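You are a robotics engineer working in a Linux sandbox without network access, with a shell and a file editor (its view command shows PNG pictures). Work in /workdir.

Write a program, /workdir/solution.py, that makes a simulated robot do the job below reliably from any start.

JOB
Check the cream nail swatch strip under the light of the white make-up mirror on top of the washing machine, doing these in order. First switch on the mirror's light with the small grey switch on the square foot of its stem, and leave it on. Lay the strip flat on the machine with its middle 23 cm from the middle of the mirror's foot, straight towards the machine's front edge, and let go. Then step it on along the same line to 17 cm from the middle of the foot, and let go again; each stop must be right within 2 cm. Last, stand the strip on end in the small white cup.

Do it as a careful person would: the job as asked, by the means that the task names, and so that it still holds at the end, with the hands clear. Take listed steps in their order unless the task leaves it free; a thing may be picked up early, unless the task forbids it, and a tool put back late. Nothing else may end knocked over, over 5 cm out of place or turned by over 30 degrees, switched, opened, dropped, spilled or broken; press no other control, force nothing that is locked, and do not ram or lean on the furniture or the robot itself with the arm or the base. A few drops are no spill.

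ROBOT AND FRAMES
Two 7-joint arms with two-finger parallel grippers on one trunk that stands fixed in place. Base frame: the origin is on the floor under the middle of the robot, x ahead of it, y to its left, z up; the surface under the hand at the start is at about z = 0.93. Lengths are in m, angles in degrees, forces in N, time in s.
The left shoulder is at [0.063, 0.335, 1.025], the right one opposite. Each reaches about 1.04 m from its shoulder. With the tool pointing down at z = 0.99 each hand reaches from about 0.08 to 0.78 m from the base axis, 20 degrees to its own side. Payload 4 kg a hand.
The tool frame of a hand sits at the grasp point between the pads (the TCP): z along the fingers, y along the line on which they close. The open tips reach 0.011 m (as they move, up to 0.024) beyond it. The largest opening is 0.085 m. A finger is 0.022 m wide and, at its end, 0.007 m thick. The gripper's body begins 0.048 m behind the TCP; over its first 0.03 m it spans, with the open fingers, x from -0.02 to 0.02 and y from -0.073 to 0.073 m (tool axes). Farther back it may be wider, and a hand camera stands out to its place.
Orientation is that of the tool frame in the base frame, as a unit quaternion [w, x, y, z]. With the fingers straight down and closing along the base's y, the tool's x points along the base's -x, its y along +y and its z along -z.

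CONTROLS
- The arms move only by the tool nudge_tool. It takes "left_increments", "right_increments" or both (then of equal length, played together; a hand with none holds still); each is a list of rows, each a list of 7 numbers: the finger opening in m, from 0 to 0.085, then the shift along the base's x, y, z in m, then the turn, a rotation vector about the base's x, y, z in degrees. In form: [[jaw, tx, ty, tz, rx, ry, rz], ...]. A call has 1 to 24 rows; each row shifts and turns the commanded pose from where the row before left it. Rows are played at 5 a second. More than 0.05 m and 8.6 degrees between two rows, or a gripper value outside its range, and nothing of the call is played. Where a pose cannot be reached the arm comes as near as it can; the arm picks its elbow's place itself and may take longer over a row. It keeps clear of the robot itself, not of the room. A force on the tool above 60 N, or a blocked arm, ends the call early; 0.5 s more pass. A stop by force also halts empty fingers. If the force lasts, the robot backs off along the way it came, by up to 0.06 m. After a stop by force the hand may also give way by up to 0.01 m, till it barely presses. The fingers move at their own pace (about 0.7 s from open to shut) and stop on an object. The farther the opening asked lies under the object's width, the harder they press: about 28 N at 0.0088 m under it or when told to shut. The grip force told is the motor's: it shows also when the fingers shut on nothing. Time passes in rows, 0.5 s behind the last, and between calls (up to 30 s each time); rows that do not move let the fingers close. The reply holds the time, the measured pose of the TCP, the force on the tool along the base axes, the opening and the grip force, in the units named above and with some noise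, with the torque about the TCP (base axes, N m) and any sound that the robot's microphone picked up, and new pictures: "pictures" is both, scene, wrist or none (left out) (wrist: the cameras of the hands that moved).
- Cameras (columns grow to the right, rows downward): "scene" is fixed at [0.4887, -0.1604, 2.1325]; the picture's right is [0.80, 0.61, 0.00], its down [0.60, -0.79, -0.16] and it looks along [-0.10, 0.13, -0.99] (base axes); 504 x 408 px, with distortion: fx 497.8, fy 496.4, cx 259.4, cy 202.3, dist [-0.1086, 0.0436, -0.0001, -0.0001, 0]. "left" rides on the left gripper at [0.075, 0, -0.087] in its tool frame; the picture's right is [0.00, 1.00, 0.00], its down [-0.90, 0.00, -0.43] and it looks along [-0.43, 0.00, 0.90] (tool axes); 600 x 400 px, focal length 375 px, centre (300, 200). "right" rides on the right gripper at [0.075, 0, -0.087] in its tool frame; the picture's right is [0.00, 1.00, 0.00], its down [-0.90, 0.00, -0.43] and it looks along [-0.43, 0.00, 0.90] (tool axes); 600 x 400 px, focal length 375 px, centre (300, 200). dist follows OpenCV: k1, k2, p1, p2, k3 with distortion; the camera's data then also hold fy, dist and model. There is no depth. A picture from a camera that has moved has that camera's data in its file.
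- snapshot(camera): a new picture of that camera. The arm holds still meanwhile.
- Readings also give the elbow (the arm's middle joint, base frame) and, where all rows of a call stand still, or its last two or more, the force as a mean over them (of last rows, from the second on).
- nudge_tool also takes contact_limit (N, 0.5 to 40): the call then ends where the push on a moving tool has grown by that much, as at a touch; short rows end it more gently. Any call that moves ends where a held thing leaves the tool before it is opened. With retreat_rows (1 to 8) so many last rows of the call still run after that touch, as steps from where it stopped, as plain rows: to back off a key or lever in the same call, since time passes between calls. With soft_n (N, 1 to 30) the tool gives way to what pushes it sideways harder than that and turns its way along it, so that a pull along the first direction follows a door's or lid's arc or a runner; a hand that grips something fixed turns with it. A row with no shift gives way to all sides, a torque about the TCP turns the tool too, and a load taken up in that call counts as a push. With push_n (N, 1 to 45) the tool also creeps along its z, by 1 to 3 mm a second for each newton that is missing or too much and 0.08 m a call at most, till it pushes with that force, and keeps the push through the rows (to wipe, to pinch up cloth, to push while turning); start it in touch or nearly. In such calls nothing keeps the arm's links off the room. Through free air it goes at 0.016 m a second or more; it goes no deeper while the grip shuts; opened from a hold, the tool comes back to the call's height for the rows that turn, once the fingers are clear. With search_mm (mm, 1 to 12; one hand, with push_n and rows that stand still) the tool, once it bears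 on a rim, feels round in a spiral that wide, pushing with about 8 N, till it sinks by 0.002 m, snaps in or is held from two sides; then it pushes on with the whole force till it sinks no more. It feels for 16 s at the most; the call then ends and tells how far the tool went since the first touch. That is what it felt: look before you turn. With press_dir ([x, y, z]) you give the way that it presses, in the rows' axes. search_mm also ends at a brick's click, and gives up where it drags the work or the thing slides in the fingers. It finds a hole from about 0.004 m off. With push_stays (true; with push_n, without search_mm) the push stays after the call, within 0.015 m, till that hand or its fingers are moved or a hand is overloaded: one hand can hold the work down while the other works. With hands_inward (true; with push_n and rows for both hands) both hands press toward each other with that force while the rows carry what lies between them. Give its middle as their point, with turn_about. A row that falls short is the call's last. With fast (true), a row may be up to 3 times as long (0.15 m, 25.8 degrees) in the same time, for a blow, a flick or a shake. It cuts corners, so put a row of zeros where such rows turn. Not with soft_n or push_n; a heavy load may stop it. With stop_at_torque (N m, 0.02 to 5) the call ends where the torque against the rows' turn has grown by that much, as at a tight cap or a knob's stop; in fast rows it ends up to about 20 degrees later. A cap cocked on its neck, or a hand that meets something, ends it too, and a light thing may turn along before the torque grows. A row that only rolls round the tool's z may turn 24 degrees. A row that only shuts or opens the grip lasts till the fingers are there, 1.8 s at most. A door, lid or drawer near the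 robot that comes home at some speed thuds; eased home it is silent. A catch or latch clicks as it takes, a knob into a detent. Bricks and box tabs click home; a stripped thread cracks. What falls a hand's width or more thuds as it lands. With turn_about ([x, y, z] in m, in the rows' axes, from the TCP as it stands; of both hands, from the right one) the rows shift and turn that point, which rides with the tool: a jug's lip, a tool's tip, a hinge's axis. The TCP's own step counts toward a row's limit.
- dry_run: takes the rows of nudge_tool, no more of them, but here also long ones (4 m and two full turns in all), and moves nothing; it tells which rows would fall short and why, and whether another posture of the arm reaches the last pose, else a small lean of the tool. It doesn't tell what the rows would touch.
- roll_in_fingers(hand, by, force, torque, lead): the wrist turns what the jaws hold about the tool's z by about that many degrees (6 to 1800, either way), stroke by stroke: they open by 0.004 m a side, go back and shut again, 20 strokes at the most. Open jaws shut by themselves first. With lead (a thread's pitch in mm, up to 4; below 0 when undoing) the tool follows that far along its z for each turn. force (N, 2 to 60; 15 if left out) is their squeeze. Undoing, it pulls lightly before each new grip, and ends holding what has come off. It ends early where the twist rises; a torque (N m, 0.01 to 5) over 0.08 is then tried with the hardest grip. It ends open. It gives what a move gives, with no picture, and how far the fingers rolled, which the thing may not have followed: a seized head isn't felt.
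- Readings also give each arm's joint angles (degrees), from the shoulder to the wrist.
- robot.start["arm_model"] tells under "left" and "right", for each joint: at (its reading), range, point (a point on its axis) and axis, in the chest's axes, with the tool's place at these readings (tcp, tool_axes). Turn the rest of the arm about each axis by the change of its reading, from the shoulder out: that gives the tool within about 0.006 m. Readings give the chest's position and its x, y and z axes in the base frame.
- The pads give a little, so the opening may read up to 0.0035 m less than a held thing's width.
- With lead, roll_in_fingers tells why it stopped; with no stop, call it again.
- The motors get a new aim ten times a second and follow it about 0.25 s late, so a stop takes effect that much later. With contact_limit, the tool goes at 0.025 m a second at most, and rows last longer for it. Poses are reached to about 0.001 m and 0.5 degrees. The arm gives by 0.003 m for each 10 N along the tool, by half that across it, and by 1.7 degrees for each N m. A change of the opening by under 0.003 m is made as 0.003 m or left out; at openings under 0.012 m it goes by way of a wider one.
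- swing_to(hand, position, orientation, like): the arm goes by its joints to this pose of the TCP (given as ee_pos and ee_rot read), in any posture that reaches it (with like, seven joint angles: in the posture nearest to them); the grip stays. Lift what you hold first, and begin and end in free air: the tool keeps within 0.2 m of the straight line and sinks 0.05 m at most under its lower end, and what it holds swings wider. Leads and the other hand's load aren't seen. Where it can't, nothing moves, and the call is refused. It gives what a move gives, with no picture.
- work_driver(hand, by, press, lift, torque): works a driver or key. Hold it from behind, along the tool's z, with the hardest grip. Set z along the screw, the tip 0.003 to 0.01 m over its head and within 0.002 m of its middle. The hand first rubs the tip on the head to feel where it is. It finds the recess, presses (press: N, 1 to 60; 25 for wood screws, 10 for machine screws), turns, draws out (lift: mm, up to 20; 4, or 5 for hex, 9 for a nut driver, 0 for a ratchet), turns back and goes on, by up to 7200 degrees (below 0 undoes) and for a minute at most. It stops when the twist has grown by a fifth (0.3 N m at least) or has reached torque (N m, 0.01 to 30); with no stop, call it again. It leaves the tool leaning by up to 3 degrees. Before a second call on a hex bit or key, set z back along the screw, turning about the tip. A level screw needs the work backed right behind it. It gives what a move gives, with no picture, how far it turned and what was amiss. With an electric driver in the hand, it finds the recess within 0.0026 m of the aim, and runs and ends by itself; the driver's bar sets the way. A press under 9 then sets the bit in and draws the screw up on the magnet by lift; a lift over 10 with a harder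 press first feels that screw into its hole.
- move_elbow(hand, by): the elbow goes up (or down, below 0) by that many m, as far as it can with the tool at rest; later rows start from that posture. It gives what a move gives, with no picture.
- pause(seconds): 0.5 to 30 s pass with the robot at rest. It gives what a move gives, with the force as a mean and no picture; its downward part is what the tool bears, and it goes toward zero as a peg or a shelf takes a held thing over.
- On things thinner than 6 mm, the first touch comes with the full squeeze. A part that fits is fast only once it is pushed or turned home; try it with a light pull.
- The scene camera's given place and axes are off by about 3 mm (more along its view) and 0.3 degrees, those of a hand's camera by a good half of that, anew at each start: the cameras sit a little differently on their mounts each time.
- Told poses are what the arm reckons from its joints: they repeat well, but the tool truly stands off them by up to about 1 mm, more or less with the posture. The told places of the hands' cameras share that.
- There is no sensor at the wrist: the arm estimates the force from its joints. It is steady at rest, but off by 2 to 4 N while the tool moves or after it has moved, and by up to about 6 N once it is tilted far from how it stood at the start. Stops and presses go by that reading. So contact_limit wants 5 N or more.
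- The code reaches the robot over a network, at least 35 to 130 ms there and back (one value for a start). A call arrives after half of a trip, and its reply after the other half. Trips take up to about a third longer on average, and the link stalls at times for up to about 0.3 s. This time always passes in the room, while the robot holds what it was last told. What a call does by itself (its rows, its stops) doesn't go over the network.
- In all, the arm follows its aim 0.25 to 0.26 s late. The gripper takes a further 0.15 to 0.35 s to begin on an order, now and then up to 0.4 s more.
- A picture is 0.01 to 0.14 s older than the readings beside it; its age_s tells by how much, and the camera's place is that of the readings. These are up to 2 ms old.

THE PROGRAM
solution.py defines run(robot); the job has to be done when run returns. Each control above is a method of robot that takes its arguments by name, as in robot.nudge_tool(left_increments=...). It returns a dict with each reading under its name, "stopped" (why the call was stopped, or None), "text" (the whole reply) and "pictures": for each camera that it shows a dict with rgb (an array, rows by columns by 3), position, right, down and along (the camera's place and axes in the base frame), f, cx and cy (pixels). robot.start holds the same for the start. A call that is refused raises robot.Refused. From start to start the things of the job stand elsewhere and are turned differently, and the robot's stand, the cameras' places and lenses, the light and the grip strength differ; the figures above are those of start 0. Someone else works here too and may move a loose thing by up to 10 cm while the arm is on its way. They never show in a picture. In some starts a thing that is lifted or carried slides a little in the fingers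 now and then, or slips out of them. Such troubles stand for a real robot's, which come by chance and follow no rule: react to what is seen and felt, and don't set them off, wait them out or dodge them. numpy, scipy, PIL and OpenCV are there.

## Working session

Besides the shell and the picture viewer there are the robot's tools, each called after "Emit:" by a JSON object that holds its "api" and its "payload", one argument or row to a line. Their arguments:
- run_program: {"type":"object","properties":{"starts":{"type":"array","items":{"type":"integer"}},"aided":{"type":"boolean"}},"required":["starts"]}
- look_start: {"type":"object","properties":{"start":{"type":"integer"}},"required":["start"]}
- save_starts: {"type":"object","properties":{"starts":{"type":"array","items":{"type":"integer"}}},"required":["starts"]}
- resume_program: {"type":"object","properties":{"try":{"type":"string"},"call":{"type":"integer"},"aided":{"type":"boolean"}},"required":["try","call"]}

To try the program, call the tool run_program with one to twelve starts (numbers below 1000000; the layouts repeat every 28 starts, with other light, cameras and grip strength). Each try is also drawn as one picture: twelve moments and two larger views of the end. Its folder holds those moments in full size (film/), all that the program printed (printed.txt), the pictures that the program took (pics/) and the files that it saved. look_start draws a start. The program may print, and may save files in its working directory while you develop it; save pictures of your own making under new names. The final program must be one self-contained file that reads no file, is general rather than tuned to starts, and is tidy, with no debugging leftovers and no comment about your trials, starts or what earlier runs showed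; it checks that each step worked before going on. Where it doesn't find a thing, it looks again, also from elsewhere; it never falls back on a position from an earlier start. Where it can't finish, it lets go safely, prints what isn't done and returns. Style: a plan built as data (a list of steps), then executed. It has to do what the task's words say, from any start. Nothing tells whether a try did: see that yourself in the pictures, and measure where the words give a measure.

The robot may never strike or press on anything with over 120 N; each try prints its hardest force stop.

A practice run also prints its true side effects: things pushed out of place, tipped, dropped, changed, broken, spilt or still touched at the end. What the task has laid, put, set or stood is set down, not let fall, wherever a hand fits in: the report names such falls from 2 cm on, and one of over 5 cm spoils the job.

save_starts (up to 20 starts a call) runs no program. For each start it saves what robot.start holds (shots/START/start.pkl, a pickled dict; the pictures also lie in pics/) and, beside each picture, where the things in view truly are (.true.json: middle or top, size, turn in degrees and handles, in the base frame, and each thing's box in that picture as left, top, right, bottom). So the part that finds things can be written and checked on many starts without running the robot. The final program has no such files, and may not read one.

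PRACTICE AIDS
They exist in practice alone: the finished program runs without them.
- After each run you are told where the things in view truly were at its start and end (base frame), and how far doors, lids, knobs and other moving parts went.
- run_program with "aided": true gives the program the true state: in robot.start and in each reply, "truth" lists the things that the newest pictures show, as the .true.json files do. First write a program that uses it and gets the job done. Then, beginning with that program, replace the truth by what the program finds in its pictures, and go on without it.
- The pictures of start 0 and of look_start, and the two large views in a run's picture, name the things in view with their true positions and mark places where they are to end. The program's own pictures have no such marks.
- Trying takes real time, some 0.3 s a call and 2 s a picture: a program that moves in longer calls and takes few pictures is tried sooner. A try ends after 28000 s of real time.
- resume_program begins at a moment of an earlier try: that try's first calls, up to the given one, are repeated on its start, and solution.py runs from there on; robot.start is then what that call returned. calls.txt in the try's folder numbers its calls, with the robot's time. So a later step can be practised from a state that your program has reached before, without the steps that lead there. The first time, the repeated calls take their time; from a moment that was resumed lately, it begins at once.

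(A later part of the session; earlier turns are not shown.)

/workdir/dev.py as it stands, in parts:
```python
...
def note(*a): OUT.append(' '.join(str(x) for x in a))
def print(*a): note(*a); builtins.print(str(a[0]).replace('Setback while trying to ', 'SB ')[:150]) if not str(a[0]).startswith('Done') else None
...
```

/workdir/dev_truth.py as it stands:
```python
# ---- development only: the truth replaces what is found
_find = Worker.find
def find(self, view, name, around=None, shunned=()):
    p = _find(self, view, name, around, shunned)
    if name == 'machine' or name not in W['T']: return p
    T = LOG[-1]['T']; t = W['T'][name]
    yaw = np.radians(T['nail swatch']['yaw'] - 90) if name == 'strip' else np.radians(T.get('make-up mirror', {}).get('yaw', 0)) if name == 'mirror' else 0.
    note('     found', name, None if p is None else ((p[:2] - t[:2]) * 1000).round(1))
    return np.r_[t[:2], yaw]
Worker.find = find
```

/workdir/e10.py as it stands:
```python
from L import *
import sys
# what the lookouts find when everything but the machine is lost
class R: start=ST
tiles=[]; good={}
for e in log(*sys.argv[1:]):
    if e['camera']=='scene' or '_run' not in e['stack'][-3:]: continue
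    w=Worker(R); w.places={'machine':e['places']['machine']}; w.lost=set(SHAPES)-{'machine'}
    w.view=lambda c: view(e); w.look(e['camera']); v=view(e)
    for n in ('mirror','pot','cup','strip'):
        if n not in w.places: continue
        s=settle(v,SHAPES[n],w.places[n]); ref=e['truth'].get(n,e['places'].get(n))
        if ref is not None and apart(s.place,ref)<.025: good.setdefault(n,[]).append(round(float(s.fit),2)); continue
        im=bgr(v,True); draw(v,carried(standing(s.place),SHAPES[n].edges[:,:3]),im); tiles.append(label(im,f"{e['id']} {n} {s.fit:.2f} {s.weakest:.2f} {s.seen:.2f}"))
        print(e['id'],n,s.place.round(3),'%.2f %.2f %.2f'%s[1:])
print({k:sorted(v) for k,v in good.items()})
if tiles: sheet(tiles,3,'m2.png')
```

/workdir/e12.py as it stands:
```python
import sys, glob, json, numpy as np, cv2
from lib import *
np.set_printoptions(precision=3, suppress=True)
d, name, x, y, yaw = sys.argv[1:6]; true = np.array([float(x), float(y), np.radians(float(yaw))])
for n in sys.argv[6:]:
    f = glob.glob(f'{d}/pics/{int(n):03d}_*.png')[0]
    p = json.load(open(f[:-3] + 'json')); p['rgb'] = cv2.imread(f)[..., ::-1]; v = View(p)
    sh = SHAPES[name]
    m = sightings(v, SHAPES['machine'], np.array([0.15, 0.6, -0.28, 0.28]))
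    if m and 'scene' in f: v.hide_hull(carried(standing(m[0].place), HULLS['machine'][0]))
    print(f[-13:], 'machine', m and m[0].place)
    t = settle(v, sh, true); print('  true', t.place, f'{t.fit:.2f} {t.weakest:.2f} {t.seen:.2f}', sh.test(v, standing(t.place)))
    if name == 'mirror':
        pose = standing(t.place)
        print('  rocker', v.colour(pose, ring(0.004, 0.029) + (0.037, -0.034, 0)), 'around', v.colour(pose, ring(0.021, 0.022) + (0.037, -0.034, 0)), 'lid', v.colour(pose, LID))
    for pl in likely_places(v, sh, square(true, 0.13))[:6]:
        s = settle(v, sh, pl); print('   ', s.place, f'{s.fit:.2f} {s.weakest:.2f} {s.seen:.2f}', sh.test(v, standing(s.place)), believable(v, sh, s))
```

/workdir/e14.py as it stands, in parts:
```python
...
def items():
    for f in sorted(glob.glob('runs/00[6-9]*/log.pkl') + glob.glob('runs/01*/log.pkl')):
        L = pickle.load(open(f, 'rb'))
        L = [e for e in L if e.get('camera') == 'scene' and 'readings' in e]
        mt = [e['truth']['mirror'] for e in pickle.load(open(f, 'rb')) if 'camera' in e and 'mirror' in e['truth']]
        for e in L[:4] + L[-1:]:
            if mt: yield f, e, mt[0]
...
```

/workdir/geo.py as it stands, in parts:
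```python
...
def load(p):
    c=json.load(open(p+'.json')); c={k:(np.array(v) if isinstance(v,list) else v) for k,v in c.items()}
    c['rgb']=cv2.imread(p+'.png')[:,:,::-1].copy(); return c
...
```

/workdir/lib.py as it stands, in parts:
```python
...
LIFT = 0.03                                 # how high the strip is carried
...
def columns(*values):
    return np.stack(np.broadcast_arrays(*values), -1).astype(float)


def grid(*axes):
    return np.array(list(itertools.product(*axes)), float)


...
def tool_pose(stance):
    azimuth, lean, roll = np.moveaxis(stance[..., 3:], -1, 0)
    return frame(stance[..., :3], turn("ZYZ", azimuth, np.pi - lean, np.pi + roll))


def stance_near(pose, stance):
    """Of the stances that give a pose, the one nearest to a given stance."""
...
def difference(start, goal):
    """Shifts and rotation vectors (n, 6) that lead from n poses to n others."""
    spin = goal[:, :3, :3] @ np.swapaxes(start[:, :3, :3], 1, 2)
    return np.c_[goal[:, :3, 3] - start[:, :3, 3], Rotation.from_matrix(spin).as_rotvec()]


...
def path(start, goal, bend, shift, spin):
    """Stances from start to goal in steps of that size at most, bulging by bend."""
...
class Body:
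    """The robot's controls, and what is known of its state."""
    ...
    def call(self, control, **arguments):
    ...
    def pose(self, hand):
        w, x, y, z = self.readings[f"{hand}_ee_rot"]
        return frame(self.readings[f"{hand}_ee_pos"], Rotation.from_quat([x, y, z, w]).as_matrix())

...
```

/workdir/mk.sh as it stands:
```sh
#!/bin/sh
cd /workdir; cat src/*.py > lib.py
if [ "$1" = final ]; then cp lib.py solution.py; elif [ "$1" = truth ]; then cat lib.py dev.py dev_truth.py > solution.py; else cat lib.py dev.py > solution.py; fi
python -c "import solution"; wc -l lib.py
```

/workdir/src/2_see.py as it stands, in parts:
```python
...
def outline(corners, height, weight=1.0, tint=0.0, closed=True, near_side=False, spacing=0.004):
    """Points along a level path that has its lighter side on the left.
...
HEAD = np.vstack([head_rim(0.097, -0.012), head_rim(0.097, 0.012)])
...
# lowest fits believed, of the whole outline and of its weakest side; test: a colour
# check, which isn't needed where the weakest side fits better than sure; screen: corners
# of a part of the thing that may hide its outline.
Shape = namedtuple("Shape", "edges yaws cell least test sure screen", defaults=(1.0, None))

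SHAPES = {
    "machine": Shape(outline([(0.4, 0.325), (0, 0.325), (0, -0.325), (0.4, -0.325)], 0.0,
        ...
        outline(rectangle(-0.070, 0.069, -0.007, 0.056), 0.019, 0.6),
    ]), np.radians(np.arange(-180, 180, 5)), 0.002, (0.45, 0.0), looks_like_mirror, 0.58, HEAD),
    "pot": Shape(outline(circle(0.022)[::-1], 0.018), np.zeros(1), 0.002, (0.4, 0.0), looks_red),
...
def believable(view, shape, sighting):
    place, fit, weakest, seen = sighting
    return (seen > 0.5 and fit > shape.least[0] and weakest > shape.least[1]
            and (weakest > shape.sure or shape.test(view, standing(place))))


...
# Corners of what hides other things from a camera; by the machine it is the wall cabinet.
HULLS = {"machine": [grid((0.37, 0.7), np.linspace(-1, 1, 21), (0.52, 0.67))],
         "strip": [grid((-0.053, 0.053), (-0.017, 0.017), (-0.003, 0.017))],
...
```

```bash
cd /workdir; export OMP_NUM_THREADS=1; cp -r src src_v1; python3 - <<'E'
p='src/2_see.py'; s=open(p).read()
s=s.replace('''# check, which isn't needed where the weakest side fits better than sure; screen: corners
# of a part of the thing that may hide its outline.
Shape = namedtuple("Shape", "edges yaws cell least test sure screen", defaults=(1.0, None))
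''','''# check, which isn't needed where the weakest side fits better than sure; screen: corners
# of a part of the thing that may hide its outline; wary: how much better the outline has
# to fit for the share of it that is hidden.
Shape = namedtuple("Shape", "edges yaws cell least test sure screen wary", defaults=(1.0, None, 0.0))
''')
s=s.replace('''    ]), np.radians(np.arange(-180, 180, 5)), 0.002, (0.45, 0.0), looks_like_mirror, 0.58, HEAD),''',
'''    ]), np.radians(np.arange(-180, 180, 5)), 0.002, (0.44, 0.0), looks_like_mirror, 0.58, HEAD, 0.33),''')
s=s.replace('''    return (seen > 0.5 and fit > shape.least[0] and weakest > shape.least[1]
''','''    return (seen > 0.5 and fit > shape.least[0] + shape.wary * (1 - seen) and weakest > shape.least[1]
''')
s=s.replace("grid((0.37, 0.7), np.linspace","grid((0.39, 0.7), np.linspace")
open(p,'w').write(s)
E
cat src/*.py > lib.py; python3 e10.py 10 2>&1 | tail -3; python3 e12.py runs/013_start120 mirror 0.882 -0.012 0 5 12 28 29 58 79| grep -E "png|true|True$"; python3 - <<'E'
import pickle, numpy as np, collections
R = pickle.load(open('/workdir/e14.pkl', 'rb'))
G = collections.defaultdict(list)
for r in R: G[r[:3]].append(r[3:])
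n = collections.Counter()
for k, c in G.items():
    if k[2] != 0.39: continue
    c = sorted(c, key=lambda s: -s[1] - s[2] / 2)
    ok = [s for s in c if s[3] > .5 and s[1] > .44+.33*(1-s[3]) and s[2] > 0 and (s[2] > 0.58 or s[4])]
    n['none' if not ok else 'true' if ok[0][5] else 'FALSE'] += 1; n['anyfalse'] += any(not s[5] for s in ok)
print(n)
E
```

```text
{'strip': [0.49, 0.53, 0.55, 0.6, 0.65, 0.73, 0.73, 0.73, 0.74, 0.75, 0.78, 0.79, 0.79, 0.81], 'pot': [0.47, 0.58, 0.68, 0.72, 0.79, 0.82, 0.88, 0.9], 'mirror': [0.46, 0.49, 0.51, 0.56, 0.59], 'cup': [0.74, 0.79, 0.85, 0.85, 0.87, 0.87, 0.87, 0.87, 0.88, 0.89, 0.89]}
005_scene.png machine [ 0.355  0.018 -0.006]
  true [ 0.888 -0.02  -0.004] 0.75 0.71 0.81 True
    [ 0.888 -0.02  -0.004] 0.75 0.71 0.82 True True
012_right.png machine [0.346 0.018 0.015]
  true [ 0.879 -0.009  0.014] 0.52 0.24 1.00 True
    [ 0.888 -0.009  0.014] 0.46 0.03 1.00 True True
028_right.png machine []
  true [ 0.88 -0.01  0.  ] 0.56 0.30 1.00 True
    [ 0.88  -0.01  -0.003] 0.56 0.31 1.00 True True
029_scene.png machine [ 0.354  0.019 -0.005]
  true [ 0.888 -0.02  -0.017] 0.63 0.42 0.81 True
    [ 0.888 -0.02  -0.014] 0.63 0.42 0.82 True True
058_scene.png machine [ 0.355  0.018 -0.006]
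  true [ 0.887 -0.02  -0.007] 0.67 0.52 0.81 True
    [ 0.887 -0.02  -0.007] 0.67 0.52 0.82 True True
079_right.png machine []
  true [ 0.88 -0.01  0.  ] 0.57 0.39 0.99 True
    [ 0.88 -0.01  0.  ] 0.57 0.41 0.99 True True
Counter({'true': 178, 'none': 10, 'anyfalse': 0})
```

```bash
cd /workdir; ./mk.sh
```

```text
1131 lib.py
```

Emit:
{"api": "run_program", "payload": {
  "starts": [133,120],
  "aided": true
}}

```text
start 133: the program ran to its end; ended at 217 s after 94 calls; force stops 0; side effects: none; picture: runs/014_start133/film.png
truly, at the start (base frame, m): mirror light switch middle [0.695, 0.08, 0.958], turned to -0.0 degrees (shut 0.0, open 24.0); nail swatch middle [0.464, 0.032, 0.937], turned 90.0 degrees; washer top top [0.625, 0.025, 0.93], turned -90.0 degrees; rinsing cup middle [0.331, 0.151, 0.968], turned 91.0 degrees; make-up mirror head middle [0.658, 0.139, 1.13], turned to 0.0 degrees (shut 0.0, open 60.0); washer soap drawer middle [0.377, 0.241, 0.85], slid to 0.0 (shut 0.0, open 0.2); washer program dial middle [0.286, 0.03, 0.856], turned to -0.0 degrees (shut 0.0, open 315.0); gel polish pot middle [0.519, -0.26, 0.939], turned 0.0 degrees; make-up mirror lid middle [0.628, 0.077, 0.956], turned to -0.0 degrees (shut 0.0, open 92.0); washer power button middle [0.294, -0.155, 0.84], slid to -0.0 (shut 0.0, open 0.002); make-up mirror middle [0.658, 0.113, 1.03], turned 0.0 degrees; washer start button middle [0.294, -0.26, 0.84], slid to -0.0 (shut 0.0, open 0.002)
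truly, at the end (base frame, m): mirror light switch middle [0.695, 0.082, 0.958], turned to 24.0 degrees (shut 0.0, open 24.0); nail swatch middle [0.331, 0.156, 0.989], turned 10.0 degrees; washer top top [0.625, 0.025, 0.93], turned -90.0 degrees; rinsing cup middle [0.331, 0.151, 0.968], turned 92.0 degrees; lint screen middle [0.45, -0.49, 0.954], turned 0.0 degrees; dryer water tank middle [0.368, -0.432, 0.848], slid to 0.0 (shut 0.0, open 0.2); gel polish pot middle [0.519, -0.26, 0.939], turned 0.0 degrees; lint ball middle [0.42, -0.65, 0.935], turned 150.0 degrees; washer soap drawer middle [0.377, 0.241, 0.85], slid to 0.0 (shut 0.0, open 0.2); dryer program dial middle [0.286, -0.645, 0.856], turned to -0.0 degrees (shut 0.0, open 315.0); lint ball middle [0.52, -0.68, 0.935], turned 100.0 degrees; make-up mirror head middle [0.658, 0.139, 1.13], turned to 0.0 degrees (shut 0.0, open 60.0); water heater dial middle [0.435, 0.798, 0.96], turned to 90.0 degrees (shut 0.0, open 180.0)
truly, parts that move: mirror light switch turns from 0 (shut) to 24 (open) degrees: -0 at the start, -0 to 24 on the way, 24 at the end; make-up mirror head turns from 0 (shut) to 60 (open) degrees: 0 at the start, 0 to 0 on the way, 0 at the end; washer soap drawer slides from 0 (shut) to 200 (open) mm: 0 at the start, 0 to 0 on the way, 0 at the end; washer program dial turns from 0 (shut) to 315 (open) degrees: -0 at the start, -0 to -0 on the way, -0 at the end; make-up mirror lid turns from 0 (shut) to 92 (open) degrees: -0 at the start, -0 to -0 on the way, -0 at the end; washer power button slides from 0 (shut) to 2 (open) mm: -0 at the start, -0 to -0 on the way, -0 at the end; washer start button slides from 0 (shut) to 2 (open) mm: -0 at the start, -0 to -0 on the way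, -0 at the end; water heater dial turns from 0 (shut) to 180 (open) degrees: 90 at the start, 90 to 90 on the way, 90 at the end

start 120: the program ran to its end; ended at 289 s after 134 calls; force stops 0; side effects: none; picture: runs/014_start120/film.png
truly, at the start (base frame, m): mirror light switch middle [0.919, -0.045, 0.958], turned to -0.0 degrees (shut 0.0, open 24.0); nail swatch middle [0.439, 0.079, 0.937], turned 90.0 degrees; washer top top [0.675, 0.025, 0.93], turned -90.0 degrees; rinsing cup middle [0.584, 0.1, 0.968], turned 178.0 degrees; washer program dial middle [0.336, 0.03, 0.856], turned to -0.0 degrees (shut 0.0, open 315.0); washer soap drawer middle [0.427, 0.241, 0.85], slid to 0.0 (shut 0.0, open 0.2); washer power button middle [0.344, -0.155, 0.84], slid to -0.0 (shut 0.0, open 0.002); washer start button middle [0.344, -0.26, 0.84], slid to -0.0 (shut 0.0, open 0.002); gel polish pot middle [0.663, -0.26, 0.939], turned 0.0 degrees
truly, at the end (base frame, m): mirror light switch middle [0.919, -0.043, 0.958], turned to 24.0 degrees (shut 0.0, open 24.0); nail swatch middle [0.584, 0.099, 0.989], turned -30.0 degrees; washer top top [0.675, 0.025, 0.93], turned -90.0 degrees; rinsing cup middle [0.584, 0.1, 0.968], turned 178.0 degrees; lint screen middle [0.5, -0.49, 0.954], turned 0.0 degrees; dryer water tank middle [0.418, -0.432, 0.848], slid to 0.0 (shut 0.0, open 0.2); lint ball middle [0.47, -0.65, 0.935], turned 150.0 degrees; washer soap drawer middle [0.427, 0.241, 0.85], slid to 0.0 (shut 0.0, open 0.2); dryer program dial middle [0.336, -0.645, 0.856], turned to -0.0 degrees (shut 0.0, open 315.0); gel polish pot middle [0.663, -0.26, 0.939], turned 0.0 degrees
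truly, parts that move: mirror light switch turns from 0 (shut) to 24 (open) degrees: -0 at the start, -0 to 24 on the way, 24 at the end; washer program dial turns from 0 (shut) to 315 (open) degrees: -0 at the start, -0 to -0 on the way, -0 at the end; washer soap drawer slides from 0 (shut) to 200 (open) mm: 0 at the start, 0 to 0 on the way, 0 at the end; washer power button slides from 0 (shut) to 2 (open) mm: -0 at the start, -0 to -0 on the way, -0 at the end; washer start button slides from 0 (shut) to 2 (open) mm: -0 at the start, -0 to -0 on the way, -0 at the end; dryer water tank slides from 0 (shut) to 200 (open) mm: 0 at the start, 0 to 0 on the way, 0 at the end; make-up mirror lid turns from 0 (shut) to 92 (open) degrees: -0 at the start, -0 to -0 on the way, -0 at the end; make-up mirror head turns from 0 (shut) to 60 (open) degrees: 0 at the start, 0 to 0 on the way, 0 at the end
SB step the strip on to 17 cm from the mirror's foot: stopped in row 4 (right hand): the held thing left the tool; the commanded pose is now the measu
SB stand the strip on end in the cup: stopped in row 8 (right hand): the held thing left the tool; the commanded pose is now the measured one
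```

```bash
cd /workdir; python3 brief.py 14; grep -n -B7 -A12 "held thing left" runs/014_start120/dev.txt | cut -c1-210 | grep -v Setback; echo; sed -n '/^  8[0-9] /p' runs/014_start133/dev.txt | cut -c1-160
```

```text
== runs/014_start120
3:Cright,0.7854,1.0472 5:mirror -0.2 e[0.2 1.1] lit False 9:low 0.0257 14:mirror 0.5 e[-2.6 1.4] lit True DONE
 21:Cright,0.,0.2618,0.,0.,0. 23:strip -0.2 e[-1.8 -0.2] 26:LEFT('strip' 28:Cright,0.,0.2618,0.,0.,0. 31:strip -0.8 e[-1.2 -0.4] 31:Cright,0.,0.2618,0.,0.,0. 33:strip -1.1 e[-1. -0.8] 46:strip -0.6 e[-1.5 -0.2] DONE
 48:Cright,0.,0.5236,0.,0.,0. 50:strip -0.6 e[-2.1 0.1] 56:STOP stopped in row 4 (right hand): the held thing left the tool; the commanded pose is now the 56:NG LEFT THE TOOL; THE COMMANDED POSE IS NOW THE MEASURED ONE 61:Cright,0.,0.5236,-0.02,0.,0. 64:strip 5.4 e[-2.4 -0.2] 77:strip -0.9 e[-2.1 -0.8] DONE
 79:Cright,0.,0.5236,-0.039,0.,1.7453,3.1416,0.06 79:Cright,0.,0.5236,-0.039,0.,1.7453,3.1416,0.06 81:strip -0.9 e[-2.4 -0.3] 88:Cright,1.7453,3.1416,0.06 89:STOP stopped in row 8 (right hand): the held thing left the tool; the commanded pose is now the 89:NG LEFT THE TOOL; THE COMMANDED POSE IS NOW THE MEASURED ONE 94:CNone 94:Cright,0.,0.8378,-0.039,0.,1.0472,3.1416,-0.06 94:Cleft,0.,0.5236,0.,0.,0. 96:strip -5.8 e[ 1.8 -1.2] 109:strip 22.7 e[2.8 0.1] 109:Cright,0.,0.8378,-0.039,0.,1.0472,3.1416,-0.06 114:strip 22.7 e[-2.4 -0.4] 121:Cright,1.0472,3.1416,-0.06 124:cup 0.0 e[-1.6 0.2] 134:incup True DONE
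== runs/014_start133
3:Cright,1.0472,0.8727 5:mirror 0.2 e[ 2.6 -1.1] lit False 9:low 0.0268 14:mirror 1.1 e[ 0.7 -0.3] lit True DONE
 15:Cleft,0.,0.,-0.02,0.,0. 19:strip 0.2 e[-1. -1.2] 32:strip 0.6 e[-1.5 -1.1] DONE
 34:Cright,3.1416,-0.2618,0.02,0.,3.1416 39:strip 0.2 e[-1.7 1.8] 52:strip -0.4 e[-1.8 0.9] DONE
 54:CNone 54:Cright,0.,0.6981,-0.039,0.,1.7453,3.1416,-0.06 54:Cleft,0.,0.7854,0.02,0.,0. 59:strip 0.0 e[-0.5 -1.8] 72:strip 28.8 e[ 0. -0.8] 72:Cright,0.,0.8378,-0.039,0.,1.7453,3.1416,-0.06 76:strip 28.6 e[ 1.8 -1.5] 83:Cright,1.7453,3.1416,-0.06 86:cup 0.0 e[-0.8 -2.6] 90:low 0.003 94:incup True DONE
100-  51 t107.5 nudge r [0.6096, -0.0112, 1.0633] q[29, 30, -16, 72, 33, 60, -55] w0.046 F[1.8, 1.4, 2.3]  
101-  52 t111.4 nudge r [0.6465, -0.0121, 0.988] q[28, 37, -16, 75, 37, 51, -58] w0.046 F[-1.9, 1.5, 3.2]  
102-  53 snap right {'mirror': [0.882, -0.011], 'strip': [0.651, -0.012, 0.937], 'cup': [0.584, 0.1, 0.968], 'pot': [0.663, -0.26, 0.939]} (89.0, 0)
103-  -> has_left 0.2s ('strip', False)
104-  54 t114.5 nudge r [0.6463, -0.0116, 0.958] q[28, 38, -14, 78, 38, 47, -61] w0.046 F[-1.5, 3.5, 2.4]  
105-  -> lower 0.0s 0.0
106-  55 t115.9 nudge r [0.6463, -0.0118, 0.959] q[28, 38, -14, 78, 38, 47, -61] w0.0299 F[-0.3, 3.5, 1.8]  
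107:  56 t117.5 nudge r [0.6464, -0.0117, 0.9882] q[28, 37, -15, 75, 37, 51, -58] w0.0 F[0.5, 2.2, -0.2]  stopped in row 4 (right hand): the held thing left the tool; the commanded pose is now the measured one
109-  57 t118.9 nudge r [0.6463, -0.0119, 1.0186] q[28, 35, -16, 72, 35, 55, -55] w0.0 F[0.1, 1.2, 0.2]  
110-  58 t120.3 nudge r [0.6084, -0.0107, 1.1231] q[30, 29, -18, 63, 31, 69, -50] w0.0 F[1.7, 2.5, -0.1]  
111-  59 t124.0 nudge r [0.3306, -0.4189, 1.152] q[-10, -14, 12, 101, -4, 80, 32] w0.0 F[2.0, 1.7, 0.8]  
112-  60 t125.9 swing r [0.3318, -0.4193, 1.152] q[14, -17, 27, 101, 3, 80, 23] w0.0 F[0.7, 2.4, 0.3]  
113-  61 snap scene {'mirror': [0.882, -0.011], 'strip': [0.65, -0.013, 0.937], 'cup': [0.584, 0.1, 0.968], 'pot': [0.663, -0.26, 0.939]} (95.0, 0)
114-  -> has_left 0.2s ('mirror', False)
115-  -> has_left 0.0s ('pot', False)
116-  -> has_left 0.0s ('cup', False)
117-  -> look 1.1s ('machine [0.355 0.018] -0.4 | mirror [ 0.879 -0.01 ] 0.5 e[-2.6  1.4] | pot [ 0.668 -0.268] 0.0 e[ 5.  -7.9] | cup [0.588 0.093] 0.0 e[ 4.2 -7. ] | strip [ 0.655 -0.021] 4.6 e[ 5.  -8.2]', s
118-  -> choose 2.7s ('right', array([[ 0.    ,  0.5236, -0.02  ,  0.    ,  0.    ]]))
119-  62 t133.2 nudge r [0.5952, -0.0255, 1.0631] q[37, 25, -1, 79, 20, 52, -42] w0.0 F[2.1, 2.3, 0.1]  
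120-  63 t135.1 nudge r [0.5949, -0.0254, 1.0626] q[37, 25, -1, 79, 20, 52, -42] w0.0848 F[-0.9, 2.2, -0.8]  
--
165-  87 t179.6 nudge r [0.6684, -0.0115, 0.9882] q[37, 38, 3, 71, 20, 48, -46] w0.0299 F[0.7, 3.5, 0.5]  
166-  88 snap scene {'mirror': [0.882, -0.011], 'strip': [0.712, -0.013, 0.967], 'cup': [0.584, 0.1, 0.968], 'pot': [0.663, -0.26, 0.939]} (89.0, 0)
167-  -> has_left 0.2s ('mirror', False)
168-  -> has_left 0.0s ('pot', False)
169-  -> has_left 0.0s ('cup', False)
170-  -> look 0.3s ('machine [0.355 0.018] -0.4 | mirror [ 0.879 -0.01 ] 0.5 e[-2.6  1.4] | pot [ 0.668 -0.268] 0.0 e[ 5.  -7.9] | cup [0.588 0.093] 0.0 e[ 4.2 -7. ] | strip [ 0.71  -0.012] -0.9 e[-2.4  0.7]', 
171-  -> choose 0.6s ('right', array([[1.7453, 3.1416, 0.06  ]]))
172:  89 t182.7 nudge r [0.6444, -0.0045, 1.0137] q[33, 31, 2, 80, 11, 39, -55] w0.0 F[0.6, 0.0, 1.7]  stopped in row 8 (right hand): the held thing left the tool; the commanded pose is now the measured one
174-  90 t184.1 nudge r [0.6442, -0.0045, 1.0446] q[33, 29, 1, 76, 10, 44, -54] w0.0 F[1.3, 1.5, -0.2]  
175-  91 t185.6 nudge r [0.6059, -0.0171, 1.1479] q[34, 22, 0, 70, 10, 58, -52] w0.0 F[0.7, 2.8, 2.0]  
176-  92 t189.8 nudge r [0.3325, -0.419, 1.1531] q[11, -16, 25, 101, 2, 80, 25] w0.0 F[-0.2, 1.6, 2.1]  
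177-  93 t190.6 swing r [0.3326, -0.419, 1.1521] q[13, -17, 27, 101, 2, 80, 24] w0.0 F[-1.5, 1.7, 2.7]  
178-  94 snap scene {'mirror': [0.882, -0.011], 'strip': [0.675, 0.014, 0.937], 'cup': [0.584, 0.1, 0.968], 'pot': [0.663, -0.26, 0.939]} (84.0, 0)
179-  -> has_left 0.2s ('mirror', False)
180-  -> has_left 0.0s ('pot', False)
181-  -> has_left 0.0s ('cup', False)
182-  -> look 1.1s ('machine [0.355 0.018] -0.4 | mirror [ 0.879 -0.01 ] 0.5 e[-2.6  1.4] | pot [ 0.668 -0.268] 0.0 e[ 5.  -7.9] | cup [0.588 0.093] 0.0 e[ 4.2 -7. ] | strip [0.68  0.005] -7.0 e[ 5.  -8.9]', se
183-  -> choose 0.7s None
184-  -> choose 4.6s ('right', array([[ 0.    ,  0.8378, -0.039 ,  0.    ,  1.0472,  3.1416, -0.06  ]]))
185-  -> choose 2.5s ('left', array([[0.    , 0.5236, 0.    , 0.    , 0.    ]]))

  80 t180.9 nudge r [0.4481, 0.0867, 0.9559] q[32, 28, -36, 118, 104, 38, -120] w0.0461 F[-1.7, 3.3, -0.3]  
  81 t182.3 nudge r [0.4481, 0.0867, 0.956] q[32, 28, -36, 118, 104, 38, -120] w0.0301 F[-1.6, 3.3, -0.2]  
  82 t183.7 nudge r [0.4484, 0.0874, 0.9864] q[31, 24, -36, 116, 95, 36, -111] w0.0301 F[-2.4, 1.2, -0.6]  
  83 snap scene {'mirror': [0.658, 0.114], 'strip': [0.491, 0.112, 0.968], 'cup': [0.331, 0.151, 0.968], 'pot': [0.519, -0.26, 0.939]} (120.0, 0)
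  84 t189.1 nudge r [0.4241, 0.0961, 1.0548] q[-11, 28, -72, 108, 40, 21, -107] w0.0301 F[-2.1, 1.6, -0.8]  
  85 t193.2 nudge r [0.4003, 0.1055, 1.1195] q[-10, 37, -75, 83, 7, 54, -134] w0.0301 F[0.3, 2.1, -1.6]  
  86 snap right {'mirror': [0.658, 0.114], 'strip': [0.397, 0.127, 1.07], 'cup': [0.331, 0.151, 0.968], 'pot': [0.519, -0.26, 0.939]} (10.0, 95)
  87 t196.7 nudge r [0.335, 0.1298, 1.1195] q[-8, 32, -77, 90, 5, 48, -139] w0.0301 F[-1.4, -0.2, -4.6]  
  88 snap right {'mirror': [0.658, 0.114], 'strip': [0.331, 0.151, 1.07], 'cup': [0.331, 0.151, 0.968]} (10.0, 95)
  89 t200.5 nudge r [0.3354, 0.1292, 1.0762] q[-8, 34, -75, 96, 7, 41, -139] w0.0301 F[-0.4, -1.0, -3.3]  
```

```bash
cd /workdir; cat > dev_slip.py <<'E'


# ---- development only: let the strip fall on the way to the cup
DROPS = {'n': 0}
_move = Body.move
def move(self, hand, goal, bend=(0, 0, 0), step=0.035, touch=None):
    stack = [f.name for f in traceback.extract_stack()]
    if self.held is not None and 'survey' in stack and 'stand_in_cup' in stack and 'shift_strip' not in stack and DROPS['n'] < 5 and goal[2] - self.stances[hand][2] > 0.1:
        DROPS['n'] += 1
        rng = np.random.default_rng(int(abs(goal[0]) * 1e6))
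        stances = path(self.stances[hand], goal, np.array(bend), step, 0.12)
        k = int(np.argmax(stances[:, 2] > stances[0, 2] + rng.uniform(0.02, 0.075))) + 1
        k = min(k, 24); poses = tool_pose(stances[:k + 1]); steps = difference(poses[:-1], poses[1:])
        rows = columns(0.0, *steps.T[:3], *np.degrees(steps.T[3:])); rows[-2:, 0] = 0.036
        self.call("nudge_tool", **{f"{hand}_increments": rows.tolist()})
        self.call("nudge_tool", **{f"{hand}_increments": [[0.036] + [0] * 6] * 2})
        self.stances[hand] = stance_near(self.pose(hand), stances[k])
        self.call("nudge_tool", **{f"{hand}_increments": [[0.036, 0, 0, 0.02, 0, 0, 0]] * 2 + [[0, 0, 0, 0, 0, 0, 0]] * 2})
        self.stances[hand] = stance_near(self.pose(hand), stances[k])
        self.call("snapshot", camera="scene")
        note('DROP', k, len(stances), round(stances[k, 2] - stances[0, 2] + LIFT, 3))
        return "dropped"
    return _move(self, hand, goal, bend, step, touch)
Body.move = move
ATTEMPTS = 12
_print = print
def print(*a): note(*a) if 'dropped' in str(a[0]) else _print(*a)
E
cat > drops.py <<'E'
import sys, glob, pickle, re
for d in sorted(glob.glob(f'runs/{int(sys.argv[1]):03d}_*')):
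    L = pickle.load(open(d + '/log.pkl', 'rb')); lines = open(d + '/dev.txt').read().split('\n'); out = []
    for i, l in enumerate(lines):
        if l.startswith('DROP'):
            n = int(lines[i - 1].split()[0])
            e = next((e for e in L if e['n'] > n and 'nail swatch' in e['T']), None)
            if e is None: out.append(f'{n}: gone'); continue
            s = e['T']['nail swatch']; cup = next((x['truth']['cup'] for x in L if x['n'] > n and 'cup' in x['truth']), [0, 0, 0])
            out.append(f"{n}:h{l.split()[3]} z{s['centre'][2]:.3f} t{s['tilt']:.0f} dcup{((s['centre'][0]-cup[0])**2+(s['centre'][1]-cup[1])**2)**.5:.2f}")
    print(d[5:], ' | '.join(out), '||', [l[:60] for l in lines if l.startswith(('Done: stand', 'Not done'))])
E
cat lib.py dev.py dev_slip.py > solution.py; python3 -c "import solution"; python3 -c "
import pickle; L=pickle.load(open('runs/014_start120/log.pkl','rb')); print(L[-3]['T']['nail swatch'])"
```

```text
{'name': 'nail swatch', 'centre': [0.621, 0.026, 1.069], 'size': [0.03, 0.1, 0.014], 'yaw': -30.0, 'tilt': 90, 'foot_top_z': [1.018, 1.119]}
```

Emit:
{"api": "run_program", "payload": {
  "starts": [1,3,8,21,10,12],
  "aided": true
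}}

```text
start 1: the program ran to its end; ended at 627 s after 403 calls; force stops 0; side effects: none; picture: runs/015_start1/film.png
truly, at the start (base frame, m): mirror light switch middle [0.748, -0.02, 0.958], turned to -0.0 degrees (shut 0.0, open 24.0); nail swatch middle [0.428, -0.126, 0.937], turned 90.0 degrees; washer top top [0.625, 0.025, 0.93], turned -90.0 degrees; rinsing cup middle [0.457, 0.168, 0.968], turned 11.0 degrees; washer power button middle [0.294, -0.155, 0.84], slid to -0.0 (shut 0.0, open 0.002); washer start button middle [0.294, -0.26, 0.84], slid to -0.0 (shut 0.0, open 0.002); washer soap drawer middle [0.377, 0.241, 0.85], slid to 0.0 (shut 0.0, open 0.2); washer program dial middle [0.286, 0.03, 0.856], turned to -0.0 degrees (shut 0.0, open 315.0); make-up mirror head middle [0.711, 0.039, 1.13], turned to 0.0 degrees (shut 0.0, open 60.0); make-up mirror lid middle [0.681, -0.023, 0.956], turned to -0.0 degrees (shut 0.0, open 92.0); lint screen middle [0.45, -0.49, 0.954], turned 0.0 degrees; dryer water tank middle [0.368, -0.432, 0.848], slid to 0.0 (shut 0.0, open 0.2)
truly, at the end (base frame, m): mirror light switch middle [0.748, -0.018, 0.958], turned to 24.0 degrees (shut 0.0, open 24.0); nail swatch middle [0.442, 0.107, 0.945], turned -105.0 degrees; washer top top [0.625, 0.025, 0.93], turned -90.0 degrees; rinsing cup middle [0.457, 0.168, 0.968], turned 11.0 degrees; lint screen middle [0.45, -0.49, 0.954], turned 0.0 degrees; dryer water tank middle [0.368, -0.432, 0.848], slid to 0.0 (shut 0.0, open 0.2); lint ball middle [0.42, -0.65, 0.935], turned 150.0 degrees; lint ball middle [0.39, -0.69, 0.935], turned 0.0 degrees; washer soap drawer middle [0.377, 0.241, 0.85], slid to 0.0 (shut 0.0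, open 0.2); dryer program dial middle [0.286, -0.645, 0.856], turned to -0.0 degrees (shut 0.0, open 315.0)
truly, parts that move: mirror light switch turns from 0 (shut) to 24 (open) degrees: -0 at the start, -0 to 24 on the way, 24 at the end; washer power button slides from 0 (shut) to 2 (open) mm: -0 at the start, -0 to -0 on the way, -0 at the end; washer start button slides from 0 (shut) to 2 (open) mm: -0 at the start, -0 to -0 on the way, -0 at the end; washer soap drawer slides from 0 (shut) to 200 (open) mm: 0 at the start, 0 to 0 on the way, 0 at the end; washer program dial turns from 0 (shut) to 315 (open) degrees: -0 at the start, -0 to -0 on the way, -0 at the end; make-up mirror head turns from 0 (shut) to 60 (open) degrees: 0 at the start, 0 to 0 on the way, 0 at the end; make-up mirror lid turns from 0 (shut) to 92 (open) degrees: -0 at the start, -0 to -0 on the way, -0 at the end; dryer water tank slides from 0 (shut) to 200 (open) mm: 0 at the start, 0 to 0 on the way, 0 at the end
SB stand the strip on end in the cup: stopped in row 4 (left hand): the held thing left the tool; the commanded pose is now the measured one
SB stand the strip on end in the cup: not found: strip
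SB stand the strip on end in the cup: not found: strip
SB stand the strip on end in the cup: not found: strip
SB stand the strip on end in the cup: not found: strip
SB stand the strip on end in the cup: not found: strip
SB stand the strip on end in the cup: not found: strip
SB stand the strip on end in the cup: not found: strip
SB stand the strip on end in the cup: not found: strip
Not done: stand the strip on end in the cup

start 3: the program ran to its end; ended at 660 s after 423 calls; force stops 0; side effects: none; picture: runs/015_start3/film.png
truly, at the start (base frame, m): mirror light switch middle [0.94, -0.098, 0.958], turned to -0.0 degrees (shut 0.0, open 24.0); nail swatch middle [0.549, -0.33, 0.937], turned 90.0 degrees; washer top top [0.725, -0.025, 0.93], turned -90.0 degrees; rinsing cup middle [0.453, 0.216, 0.968], turned -112.0 degrees; washer power button middle [0.394, -0.205, 0.84], slid to -0.0 (shut 0.0, open 0.002); washer program dial middle [0.386, -0.02, 0.856], turned to -0.0 degrees (shut 0.0, open 315.0); washer soap drawer middle [0.477, 0.191, 0.85], slid to 0.0 (shut 0.0, open 0.2); washer start button middle [0.394, -0.31, 0.84], slid to -0.0 (shut 0.0, open 0.002); gel polish pot middle [0.67, -0.208, 0.939], turned 0.0 degrees
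truly, at the end (base frame, m): mirror light switch middle [0.94, -0.097, 0.958], turned to 24.0 degrees (shut 0.0, open 24.0); nail swatch middle [0.476, 0.154, 0.945], turned 118.0 degrees; washer top top [0.725, -0.025, 0.93], turned -90.0 degrees; rinsing cup middle [0.453, 0.216, 0.968], turned -112.0 degrees; lint screen middle [0.55, -0.54, 0.954], turned 0.0 degrees; washer start button middle [0.394, -0.31, 0.84], slid to -0.0 (shut 0.0, open 0.002); dryer water tank middle [0.468, -0.482, 0.848], slid to 0.0 (shut 0.0, open 0.2); washer power button middle [0.394, -0.205, 0.84], slid to -0.0 (shut 0.0, open 0.002); washer soap drawer middle [0.477, 0.191, 0.85], slid to 0.0 (shut 0.0, open 0.2); dryer program dial middle [0.386, -0.695, 0.856], turned to -0.0 degrees (shut 0.0, open 315.0); water heater dial middle [0.535, 0.748, 0.96], turned to 90.0 degrees (shut 0.0, open 180.0)
truly, parts that move: mirror light switch turns from 0 (shut) to 24 (open) degrees: -0 at the start, -0 to 24 on the way, 24 at the end; washer power button slides from 0 (shut) to 2 (open) mm: -0 at the start, -0 to -0 on the way, -0 at the end; washer program dial turns from 0 (shut) to 315 (open) degrees: -0 at the start, -0 to -0 on the way, -0 at the end; washer soap drawer slides from 0 (shut) to 200 (open) mm: 0 at the start, 0 to 0 on the way, 0 at the end; washer start button slides from 0 (shut) to 2 (open) mm: -0 at the start, -0 to -0 on the way, -0 at the end; water heater dial turns from 0 (shut) to 180 (open) degrees: 90 at the start, 90 to 90 on the way, 90 at the end; dryer water tank slides from 0 (shut) to 200 (open) mm: 0 at the start, 0 to 0 on the way, 0 at the end; make-up mirror lid turns from 0 (shut) to 92 (open) degrees: -0 at the start, -0 to -0 on the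 way, -0 at the end
SB stand the strip on end in the cup: not found: strip
SB stand the strip on end in the cup: not found: strip
SB stand the strip on end in the cup: not found: strip
SB stand the strip on end in the cup: not found: strip
SB stand the strip on end in the cup: not found: strip
SB stand the strip on end in the cup: not found: strip
SB stand the strip on end in the cup: not found: strip
SB stand the strip on end in the cup: not found: strip
SB stand the strip on end in the cup: not found: strip
Not done: stand the strip on end in the cup

start 8: the program ran to its end; ended at 731 s after 356 calls; force stops 0; side effects: none; picture: runs/015_start8/film.png
truly, at the start (base frame, m): mirror light switch middle [0.919, -0.045, 0.958], turned to -0.0 degrees (shut 0.0, open 24.0); nail swatch middle [0.439, 0.079, 0.937], turned 90.0 degrees; washer top top [0.675, 0.025, 0.93], turned -90.0 degrees; rinsing cup middle [0.584, 0.1, 0.968], turned 178.0 degrees; washer program dial middle [0.336, 0.03, 0.856], turned to -0.0 degrees (shut 0.0, open 315.0); washer soap drawer middle [0.427, 0.241, 0.85], slid to 0.0 (shut 0.0, open 0.2); washer power button middle [0.344, -0.155, 0.84], slid to -0.0 (shut 0.0, open 0.002); washer start button middle [0.344, -0.26, 0.84], slid to -0.0 (shut 0.0, open 0.002); gel polish pot middle [0.663, -0.26, 0.939], turned 0.0 degrees
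truly, at the end (base frame, m): mirror light switch middle [0.919, -0.043, 0.958], turned to 24.0 degrees (shut 0.0, open 24.0); nail swatch middle [0.632, -0.049, 0.945], turned -10.0 degrees; washer top top [0.675, 0.025, 0.93], turned -90.0 degrees; rinsing cup middle [0.584, 0.1, 0.968], turned 178.0 degrees; lint screen middle [0.5, -0.49, 0.954], turned 0.0 degrees; dryer water tank middle [0.418, -0.432, 0.848], slid to 0.0 (shut 0.0, open 0.2); lint ball middle [0.47, -0.65, 0.935], turned 150.0 degrees; lint ball middle [0.44, -0.69, 0.935], turned 0.0 degrees; washer soap drawer middle [0.427, 0.241, 0.85], slid to 0.0 (shut 0.0, open 0.2); dryer program dial middle [0.336, -0.645, 0.856], turned to -0.0 degrees (shut 0.0, open 315.0); washer power button middle [0.344, -0.155, 0.84], slid to -0.0 (shut 0.0, open 0.002); lint ball middle [0.57, -0.68, 0.935], turned 100.0 degrees; lint ball middle [0.5, -0.73, 0.935], turned 50.0 degrees; gel polish pot middle [0.663, -0.26, 0.939], turned 0.0 degrees
truly, parts that move: mirror light switch turns from 0 (shut) to 24 (open) degrees: -0 at the start, -0 to 24 on the way, 24 at the end; washer program dial turns from 0 (shut) to 315 (open) degrees: -0 at the start, -0 to -0 on the way, -0 at the end; washer soap drawer slides from 0 (shut) to 200 (open) mm: 0 at the start, 0 to 0 on the way, 0 at the end; washer power button slides from 0 (shut) to 2 (open) mm: -0 at the start, -0 to -0 on the way, -0 at the end; washer start button slides from 0 (shut) to 2 (open) mm: -0 at the start, -0 to -0 on the way, -0 at the end; dryer water tank slides from 0 (shut) to 200 (open) mm: 0 at the start, 0 to 0 on the way, 0 at the end; dryer program dial turns from 0 (shut) to 315 (open) degrees: -0 at the start, -0 to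 -0 on the way, -0 at the end; make-up mirror lid turns from 0 (shut) to 92 (open) degrees: -0 at the start, -0 to -0 on the way, -0 at the end
SB stand the strip on end in the cup: there is no way to the strip
SB stand the strip on end in the cup: there is no way to the strip
SB stand the strip on end in the cup: there is no way to the strip
SB stand the strip on end in the cup: there is no way to the strip
SB stand the strip on end in the cup: not found: strip
SB stand the strip on end in the cup: not found: strip
SB stand the strip on end in the cup: not found: strip
SB stand the strip on end in the cup: not found: strip
Not done: stand the strip on end in the cup

start 21: the program ran to its end; ended at 616 s after 336 calls; force stops 0; side effects: none; picture: runs/015_start21/film.png
truly, at the start (base frame, m): mirror light switch middle [0.695, 0.08, 0.958], turned to -0.0 degrees (shut 0.0, open 24.0); nail swatch middle [0.464, 0.032, 0.937], turned 90.0 degrees; washer top top [0.625, 0.025, 0.93], turned -90.0 degrees; rinsing cup middle [0.331, 0.151, 0.968], turned 91.0 degrees; make-up mirror head middle [0.658, 0.139, 1.13], turned to 0.0 degrees (shut 0.0, open 60.0); washer soap drawer middle [0.377, 0.241, 0.85], slid to 0.0 (shut 0.0, open 0.2); gel polish pot middle [0.519, -0.26, 0.939], turned 0.0 degrees; washer program dial middle [0.286, 0.03, 0.856], turned to -0.0 degrees (shut 0.0, open 315.0); make-up mirror lid middle [0.628, 0.077, 0.956], turned to -0.0 degrees (shut 0.0, open 92.0); washer power button middle [0.294, -0.155, 0.84], slid to -0.0 (shut 0.0, open 0.002); make-up mirror middle [0.658, 0.113, 1.03], turned 0.0 degrees; washer start button middle [0.294, -0.26, 0.84], slid to -0.0 (shut 0.0, open 0.002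)
truly, at the end (base frame, m): mirror light switch middle [0.695, 0.082, 0.958], turned to 24.0 degrees (shut 0.0, open 24.0); nail swatch middle [0.352, 0.049, 0.945], turned 74.0 degrees; washer top top [0.625, 0.025, 0.93], turned -90.0 degrees; rinsing cup middle [0.331, 0.151, 0.968], turned 91.0 degrees; lint screen middle [0.45, -0.49, 0.954], turned 0.0 degrees; dryer water tank middle [0.368, -0.432, 0.848], slid to 0.0 (shut 0.0, open 0.2); gel polish pot middle [0.519, -0.26, 0.939], turned 0.0 degrees; make-up mirror head middle [0.658, 0.139, 1.13], turned to 0.0 degrees (shut 0.0, open 60.0); lint ball middle [0.42, -0.65, 0.935], turned 150.0 degrees; washer soap drawer middle [0.377, 0.241, 0.85], slid to 0.0 (shut 0.0, open 0.2); dryer program dial middle [0.286, -0.645, 0.856], turned to -0.0 degrees (shut 0.0, open 315.0); make-up mirror lid middle [0.628, 0.077, 0.956], turned to -0.0 degrees (shut 0.0, open 92.0); make-up mirror middle [0.658, 0.113, 1.03], turned 0.0 degrees; washer program dial middle [0.286, 0.03, 0.856], turned to -0.0 degrees (shut 0.0, open 315.0)
truly, parts that move: mirror light switch turns from 0 (shut) to 24 (open) degrees: -0 at the start, -0 to 24 on the way, 24 at the end; make-up mirror head turns from 0 (shut) to 60 (open) degrees: 0 at the start, 0 to 0 on the way, 0 at the end; washer soap drawer slides from 0 (shut) to 200 (open) mm: 0 at the start, 0 to 0 on the way, 0 at the end; washer program dial turns from 0 (shut) to 315 (open) degrees: -0 at the start, -0 to -0 on the way, -0 at the end; make-up mirror lid turns from 0 (shut) to 92 (open) degrees: -0 at the start, -0 to -0 on the way, -0 at the end; washer power button slides from 0 (shut) to 2 (open) mm: -0 at the start, -0 to -0 on the way, -0 at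 the end; washer start button slides from 0 (shut) to 2 (open) mm: -0 at the start, -0 to -0 on the way, -0 at the end; dryer water tank slides from 0 (shut) to 200 (open) mm: 0 at the start, 0 to 0 on the way, 0 at the end
SB lay the strip 23 cm from the mirror's foot: the strip doesn't stay in one place
SB lay the strip 23 cm from the mirror's foot: the strip doesn't stay in one place
SB stand the strip on end in the cup: there is no way to the strip
SB stand the strip on end in the cup: not found: strip
SB stand the strip on end in the cup: not found: strip
SB stand the strip on end in the cup: not found: strip
SB stand the strip on end in the cup: not found: strip

start 10: the program ran to its end; ended at 465 s after 110 calls; force stops 0; side effects: none; picture: runs/015_start10/film.png
truly, at the start (base frame, m): mirror light switch middle [0.891, -0.113, 0.958], turned to -0.0 degrees (shut 0.0, open 24.0); nail swatch middle [0.526, -0.194, 0.937], turned 90.0 degrees; washer top top [0.725, -0.025, 0.93], turned -90.0 degrees; rinsing cup middle [0.779, 0.148, 0.968], turned 166.0 degrees; washer power button middle [0.394, -0.205, 0.84], slid to -0.0 (shut 0.0, open 0.002); washer program dial middle [0.386, -0.02, 0.856], turned to -0.0 degrees (shut 0.0, open 315.0); washer start button middle [0.394, -0.31, 0.84], slid to -0.0 (shut 0.0, open 0.002); washer soap drawer middle [0.477, 0.191, 0.85], slid to 0.0 (shut 0.0, open 0.2)
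truly, at the end (base frame, m): mirror light switch middle [0.891, -0.111, 0.958], turned to 24.0 degrees (shut 0.0, open 24.0); nail swatch middle [0.749, 0.07, 0.937], turned 10.0 degrees; washer top top [0.725, -0.025, 0.93], turned -90.0 degrees; rinsing cup middle [0.78, 0.149, 0.968], turned 167.0 degrees; lint screen middle [0.55, -0.54, 0.954], turned 0.0 degrees; washer start button middle [0.394, -0.31, 0.84], slid to -0.0 (shut 0.0, open 0.002); dryer water tank middle [0.468, -0.482, 0.848], slid to 0.0 (shut 0.0, open 0.2); washer power button middle [0.394, -0.205, 0.84], slid to -0.0 (shut 0.0, open 0.002); lint ball middle [0.52, -0.7, 0.935], turned 150.0 degrees; washer soap drawer middle [0.477, 0.191, 0.85], slid to 0.0 (shut 0.0, open 0.2); dryer program dial middle [0.386, -0.695, 0.856], turned to -0.0 degrees (shut 0.0, open 315.0); lint ball middle [0.49, -0.74, 0.935], turned 0.0 degrees
truly, parts that move: mirror light switch turns from 0 (shut) to 24 (open) degrees: -0 at the start, -0 to 24 on the way, 24 at the end; washer power button slides from 0 (shut) to 2 (open) mm: -0 at the start, -0 to -0 on the way, -0 at the end; washer program dial turns from 0 (shut) to 315 (open) degrees: -0 at the start, -0 to -0 on the way, -0 at the end; washer start button slides from 0 (shut) to 2 (open) mm: -0 at the start, -0 to -0 on the way, -0 at the end; washer soap drawer slides from 0 (shut) to 200 (open) mm: 0 at the start, 0 to 0 on the way, 0 at the end; dryer water tank slides from 0 (shut) to 200 (open) mm: 0 at the start, 0 to 0 on the way, 0 at the end; dryer program dial turns from 0 (shut) to 315 (open) degrees: -0 at the start, -0 to -0 on the way, -0 at the end; make-up mirror lid turns from 0 (shut) to 92 (open) degrees: -0 at the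 start, -0 to -0 on the way, -0 at the end
SB stand the strip on end in the cup: there is no way to the strip
SB stand the strip on end in the cup: there is no way to the strip
SB stand the strip on end in the cup: there is no way to the strip
SB stand the strip on end in the cup: there is no way to the strip
SB stand the strip on end in the cup: there is no way to the strip
SB stand the strip on end in the cup: there is no way to the strip
SB stand the strip on end in the cup: there is no way to the strip
SB stand the strip on end in the cup: there is no way to the strip
SB stand the strip on end in the cup: there is no way to the strip
Not done: stand the strip on end in the cup

start 12: the program ran to its end; ended at 339 s after 156 calls; force stops 0; side effects: none; picture: runs/015_start12/film.png
truly, at the start (base frame, m): mirror light switch middle [0.712, -0.001, 0.958], turned to -0.0 degrees (shut 0.0, open 24.0); nail swatch middle [0.52, -0.051, 0.937], turned 90.0 degrees; washer top top [0.625, -0.025, 0.93], turned -90.0 degrees; rinsing cup middle [0.461, 0.158, 0.968], turned 123.0 degrees; washer soap drawer middle [0.377, 0.191, 0.85], slid to 0.0 (shut 0.0, open 0.2); washer program dial middle [0.286, -0.02, 0.856], turned to -0.0 degrees (shut 0.0, open 315.0); make-up mirror head middle [0.675, 0.058, 1.13], turned to 0.0 degrees (shut 0.0, open 60.0); washer power button middle [0.294, -0.205, 0.84], slid to -0.0 (shut 0.0, open 0.002); make-up mirror lid middle [0.645, -0.004, 0.956], turned to -0.0 degrees (shut 0.0, open 92.0); gel polish pot middle [0.611, -0.31, 0.939], turned 0.0 degrees; washer start button middle [0.294, -0.31, 0.84], slid to -0.0 (shut 0.0, open 0.002); make-up mirror middle [0.675, 0.032, 1.03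], turned 0.0 degrees
truly, at the end (base frame, m): mirror light switch middle [0.712, 0.001, 0.958], turned to 24.0 degrees (shut 0.0, open 24.0); nail swatch middle [0.458, 0.167, 0.989], turned 150.0 degrees; washer top top [0.625, -0.025, 0.93], turned -90.0 degrees; rinsing cup middle [0.46, 0.164, 0.968], turned 125.0 degrees; lint screen middle [0.45, -0.54, 0.954], turned 0.0 degrees; dryer water tank middle [0.368, -0.482, 0.848], slid to 0.0 (shut 0.0, open 0.2); gel polish pot middle [0.611, -0.31, 0.939], turned 0.0 degrees; washer soap drawer middle [0.377, 0.191, 0.85], slid to 0.0 (shut 0.0, open 0.2); dryer program dial middle [0.286, -0.695, 0.856], turned to -0.0 degrees (shut 0.0, open 315.0)
truly, parts that move: mirror light switch turns from 0 (shut) to 24 (open) degrees: -0 at the start, -0 to 24 on the way, 24 at the end; washer soap drawer slides from 0 (shut) to 200 (open) mm: 0 at the start, 0 to 0 on the way, 0 at the end; washer program dial turns from 0 (shut) to 315 (open) degrees: -0 at the start, -0 to -0 on the way, -0 at the end; make-up mirror head turns from 0 (shut) to 60 (open) degrees: 0 at the start, 0 to 0 on the way, 0 at the end; washer power button slides from 0 (shut) to 2 (open) mm: -0 at the start, -0 to -0 on the way, -0 at the end; make-up mirror lid turns from 0 (shut) to 92 (open) degrees: -0 at the start, -0 to -0 on the way, -0 at the end; washer start button slides from 0 (shut) to 2 (open) mm: -0 at the start, -0 to -0 on the way, -0 at the end; dryer water tank slides from 0 (shut) to 200 (open) mm: 0 at the start, 0 to 0 on the way, 0 at the end
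```

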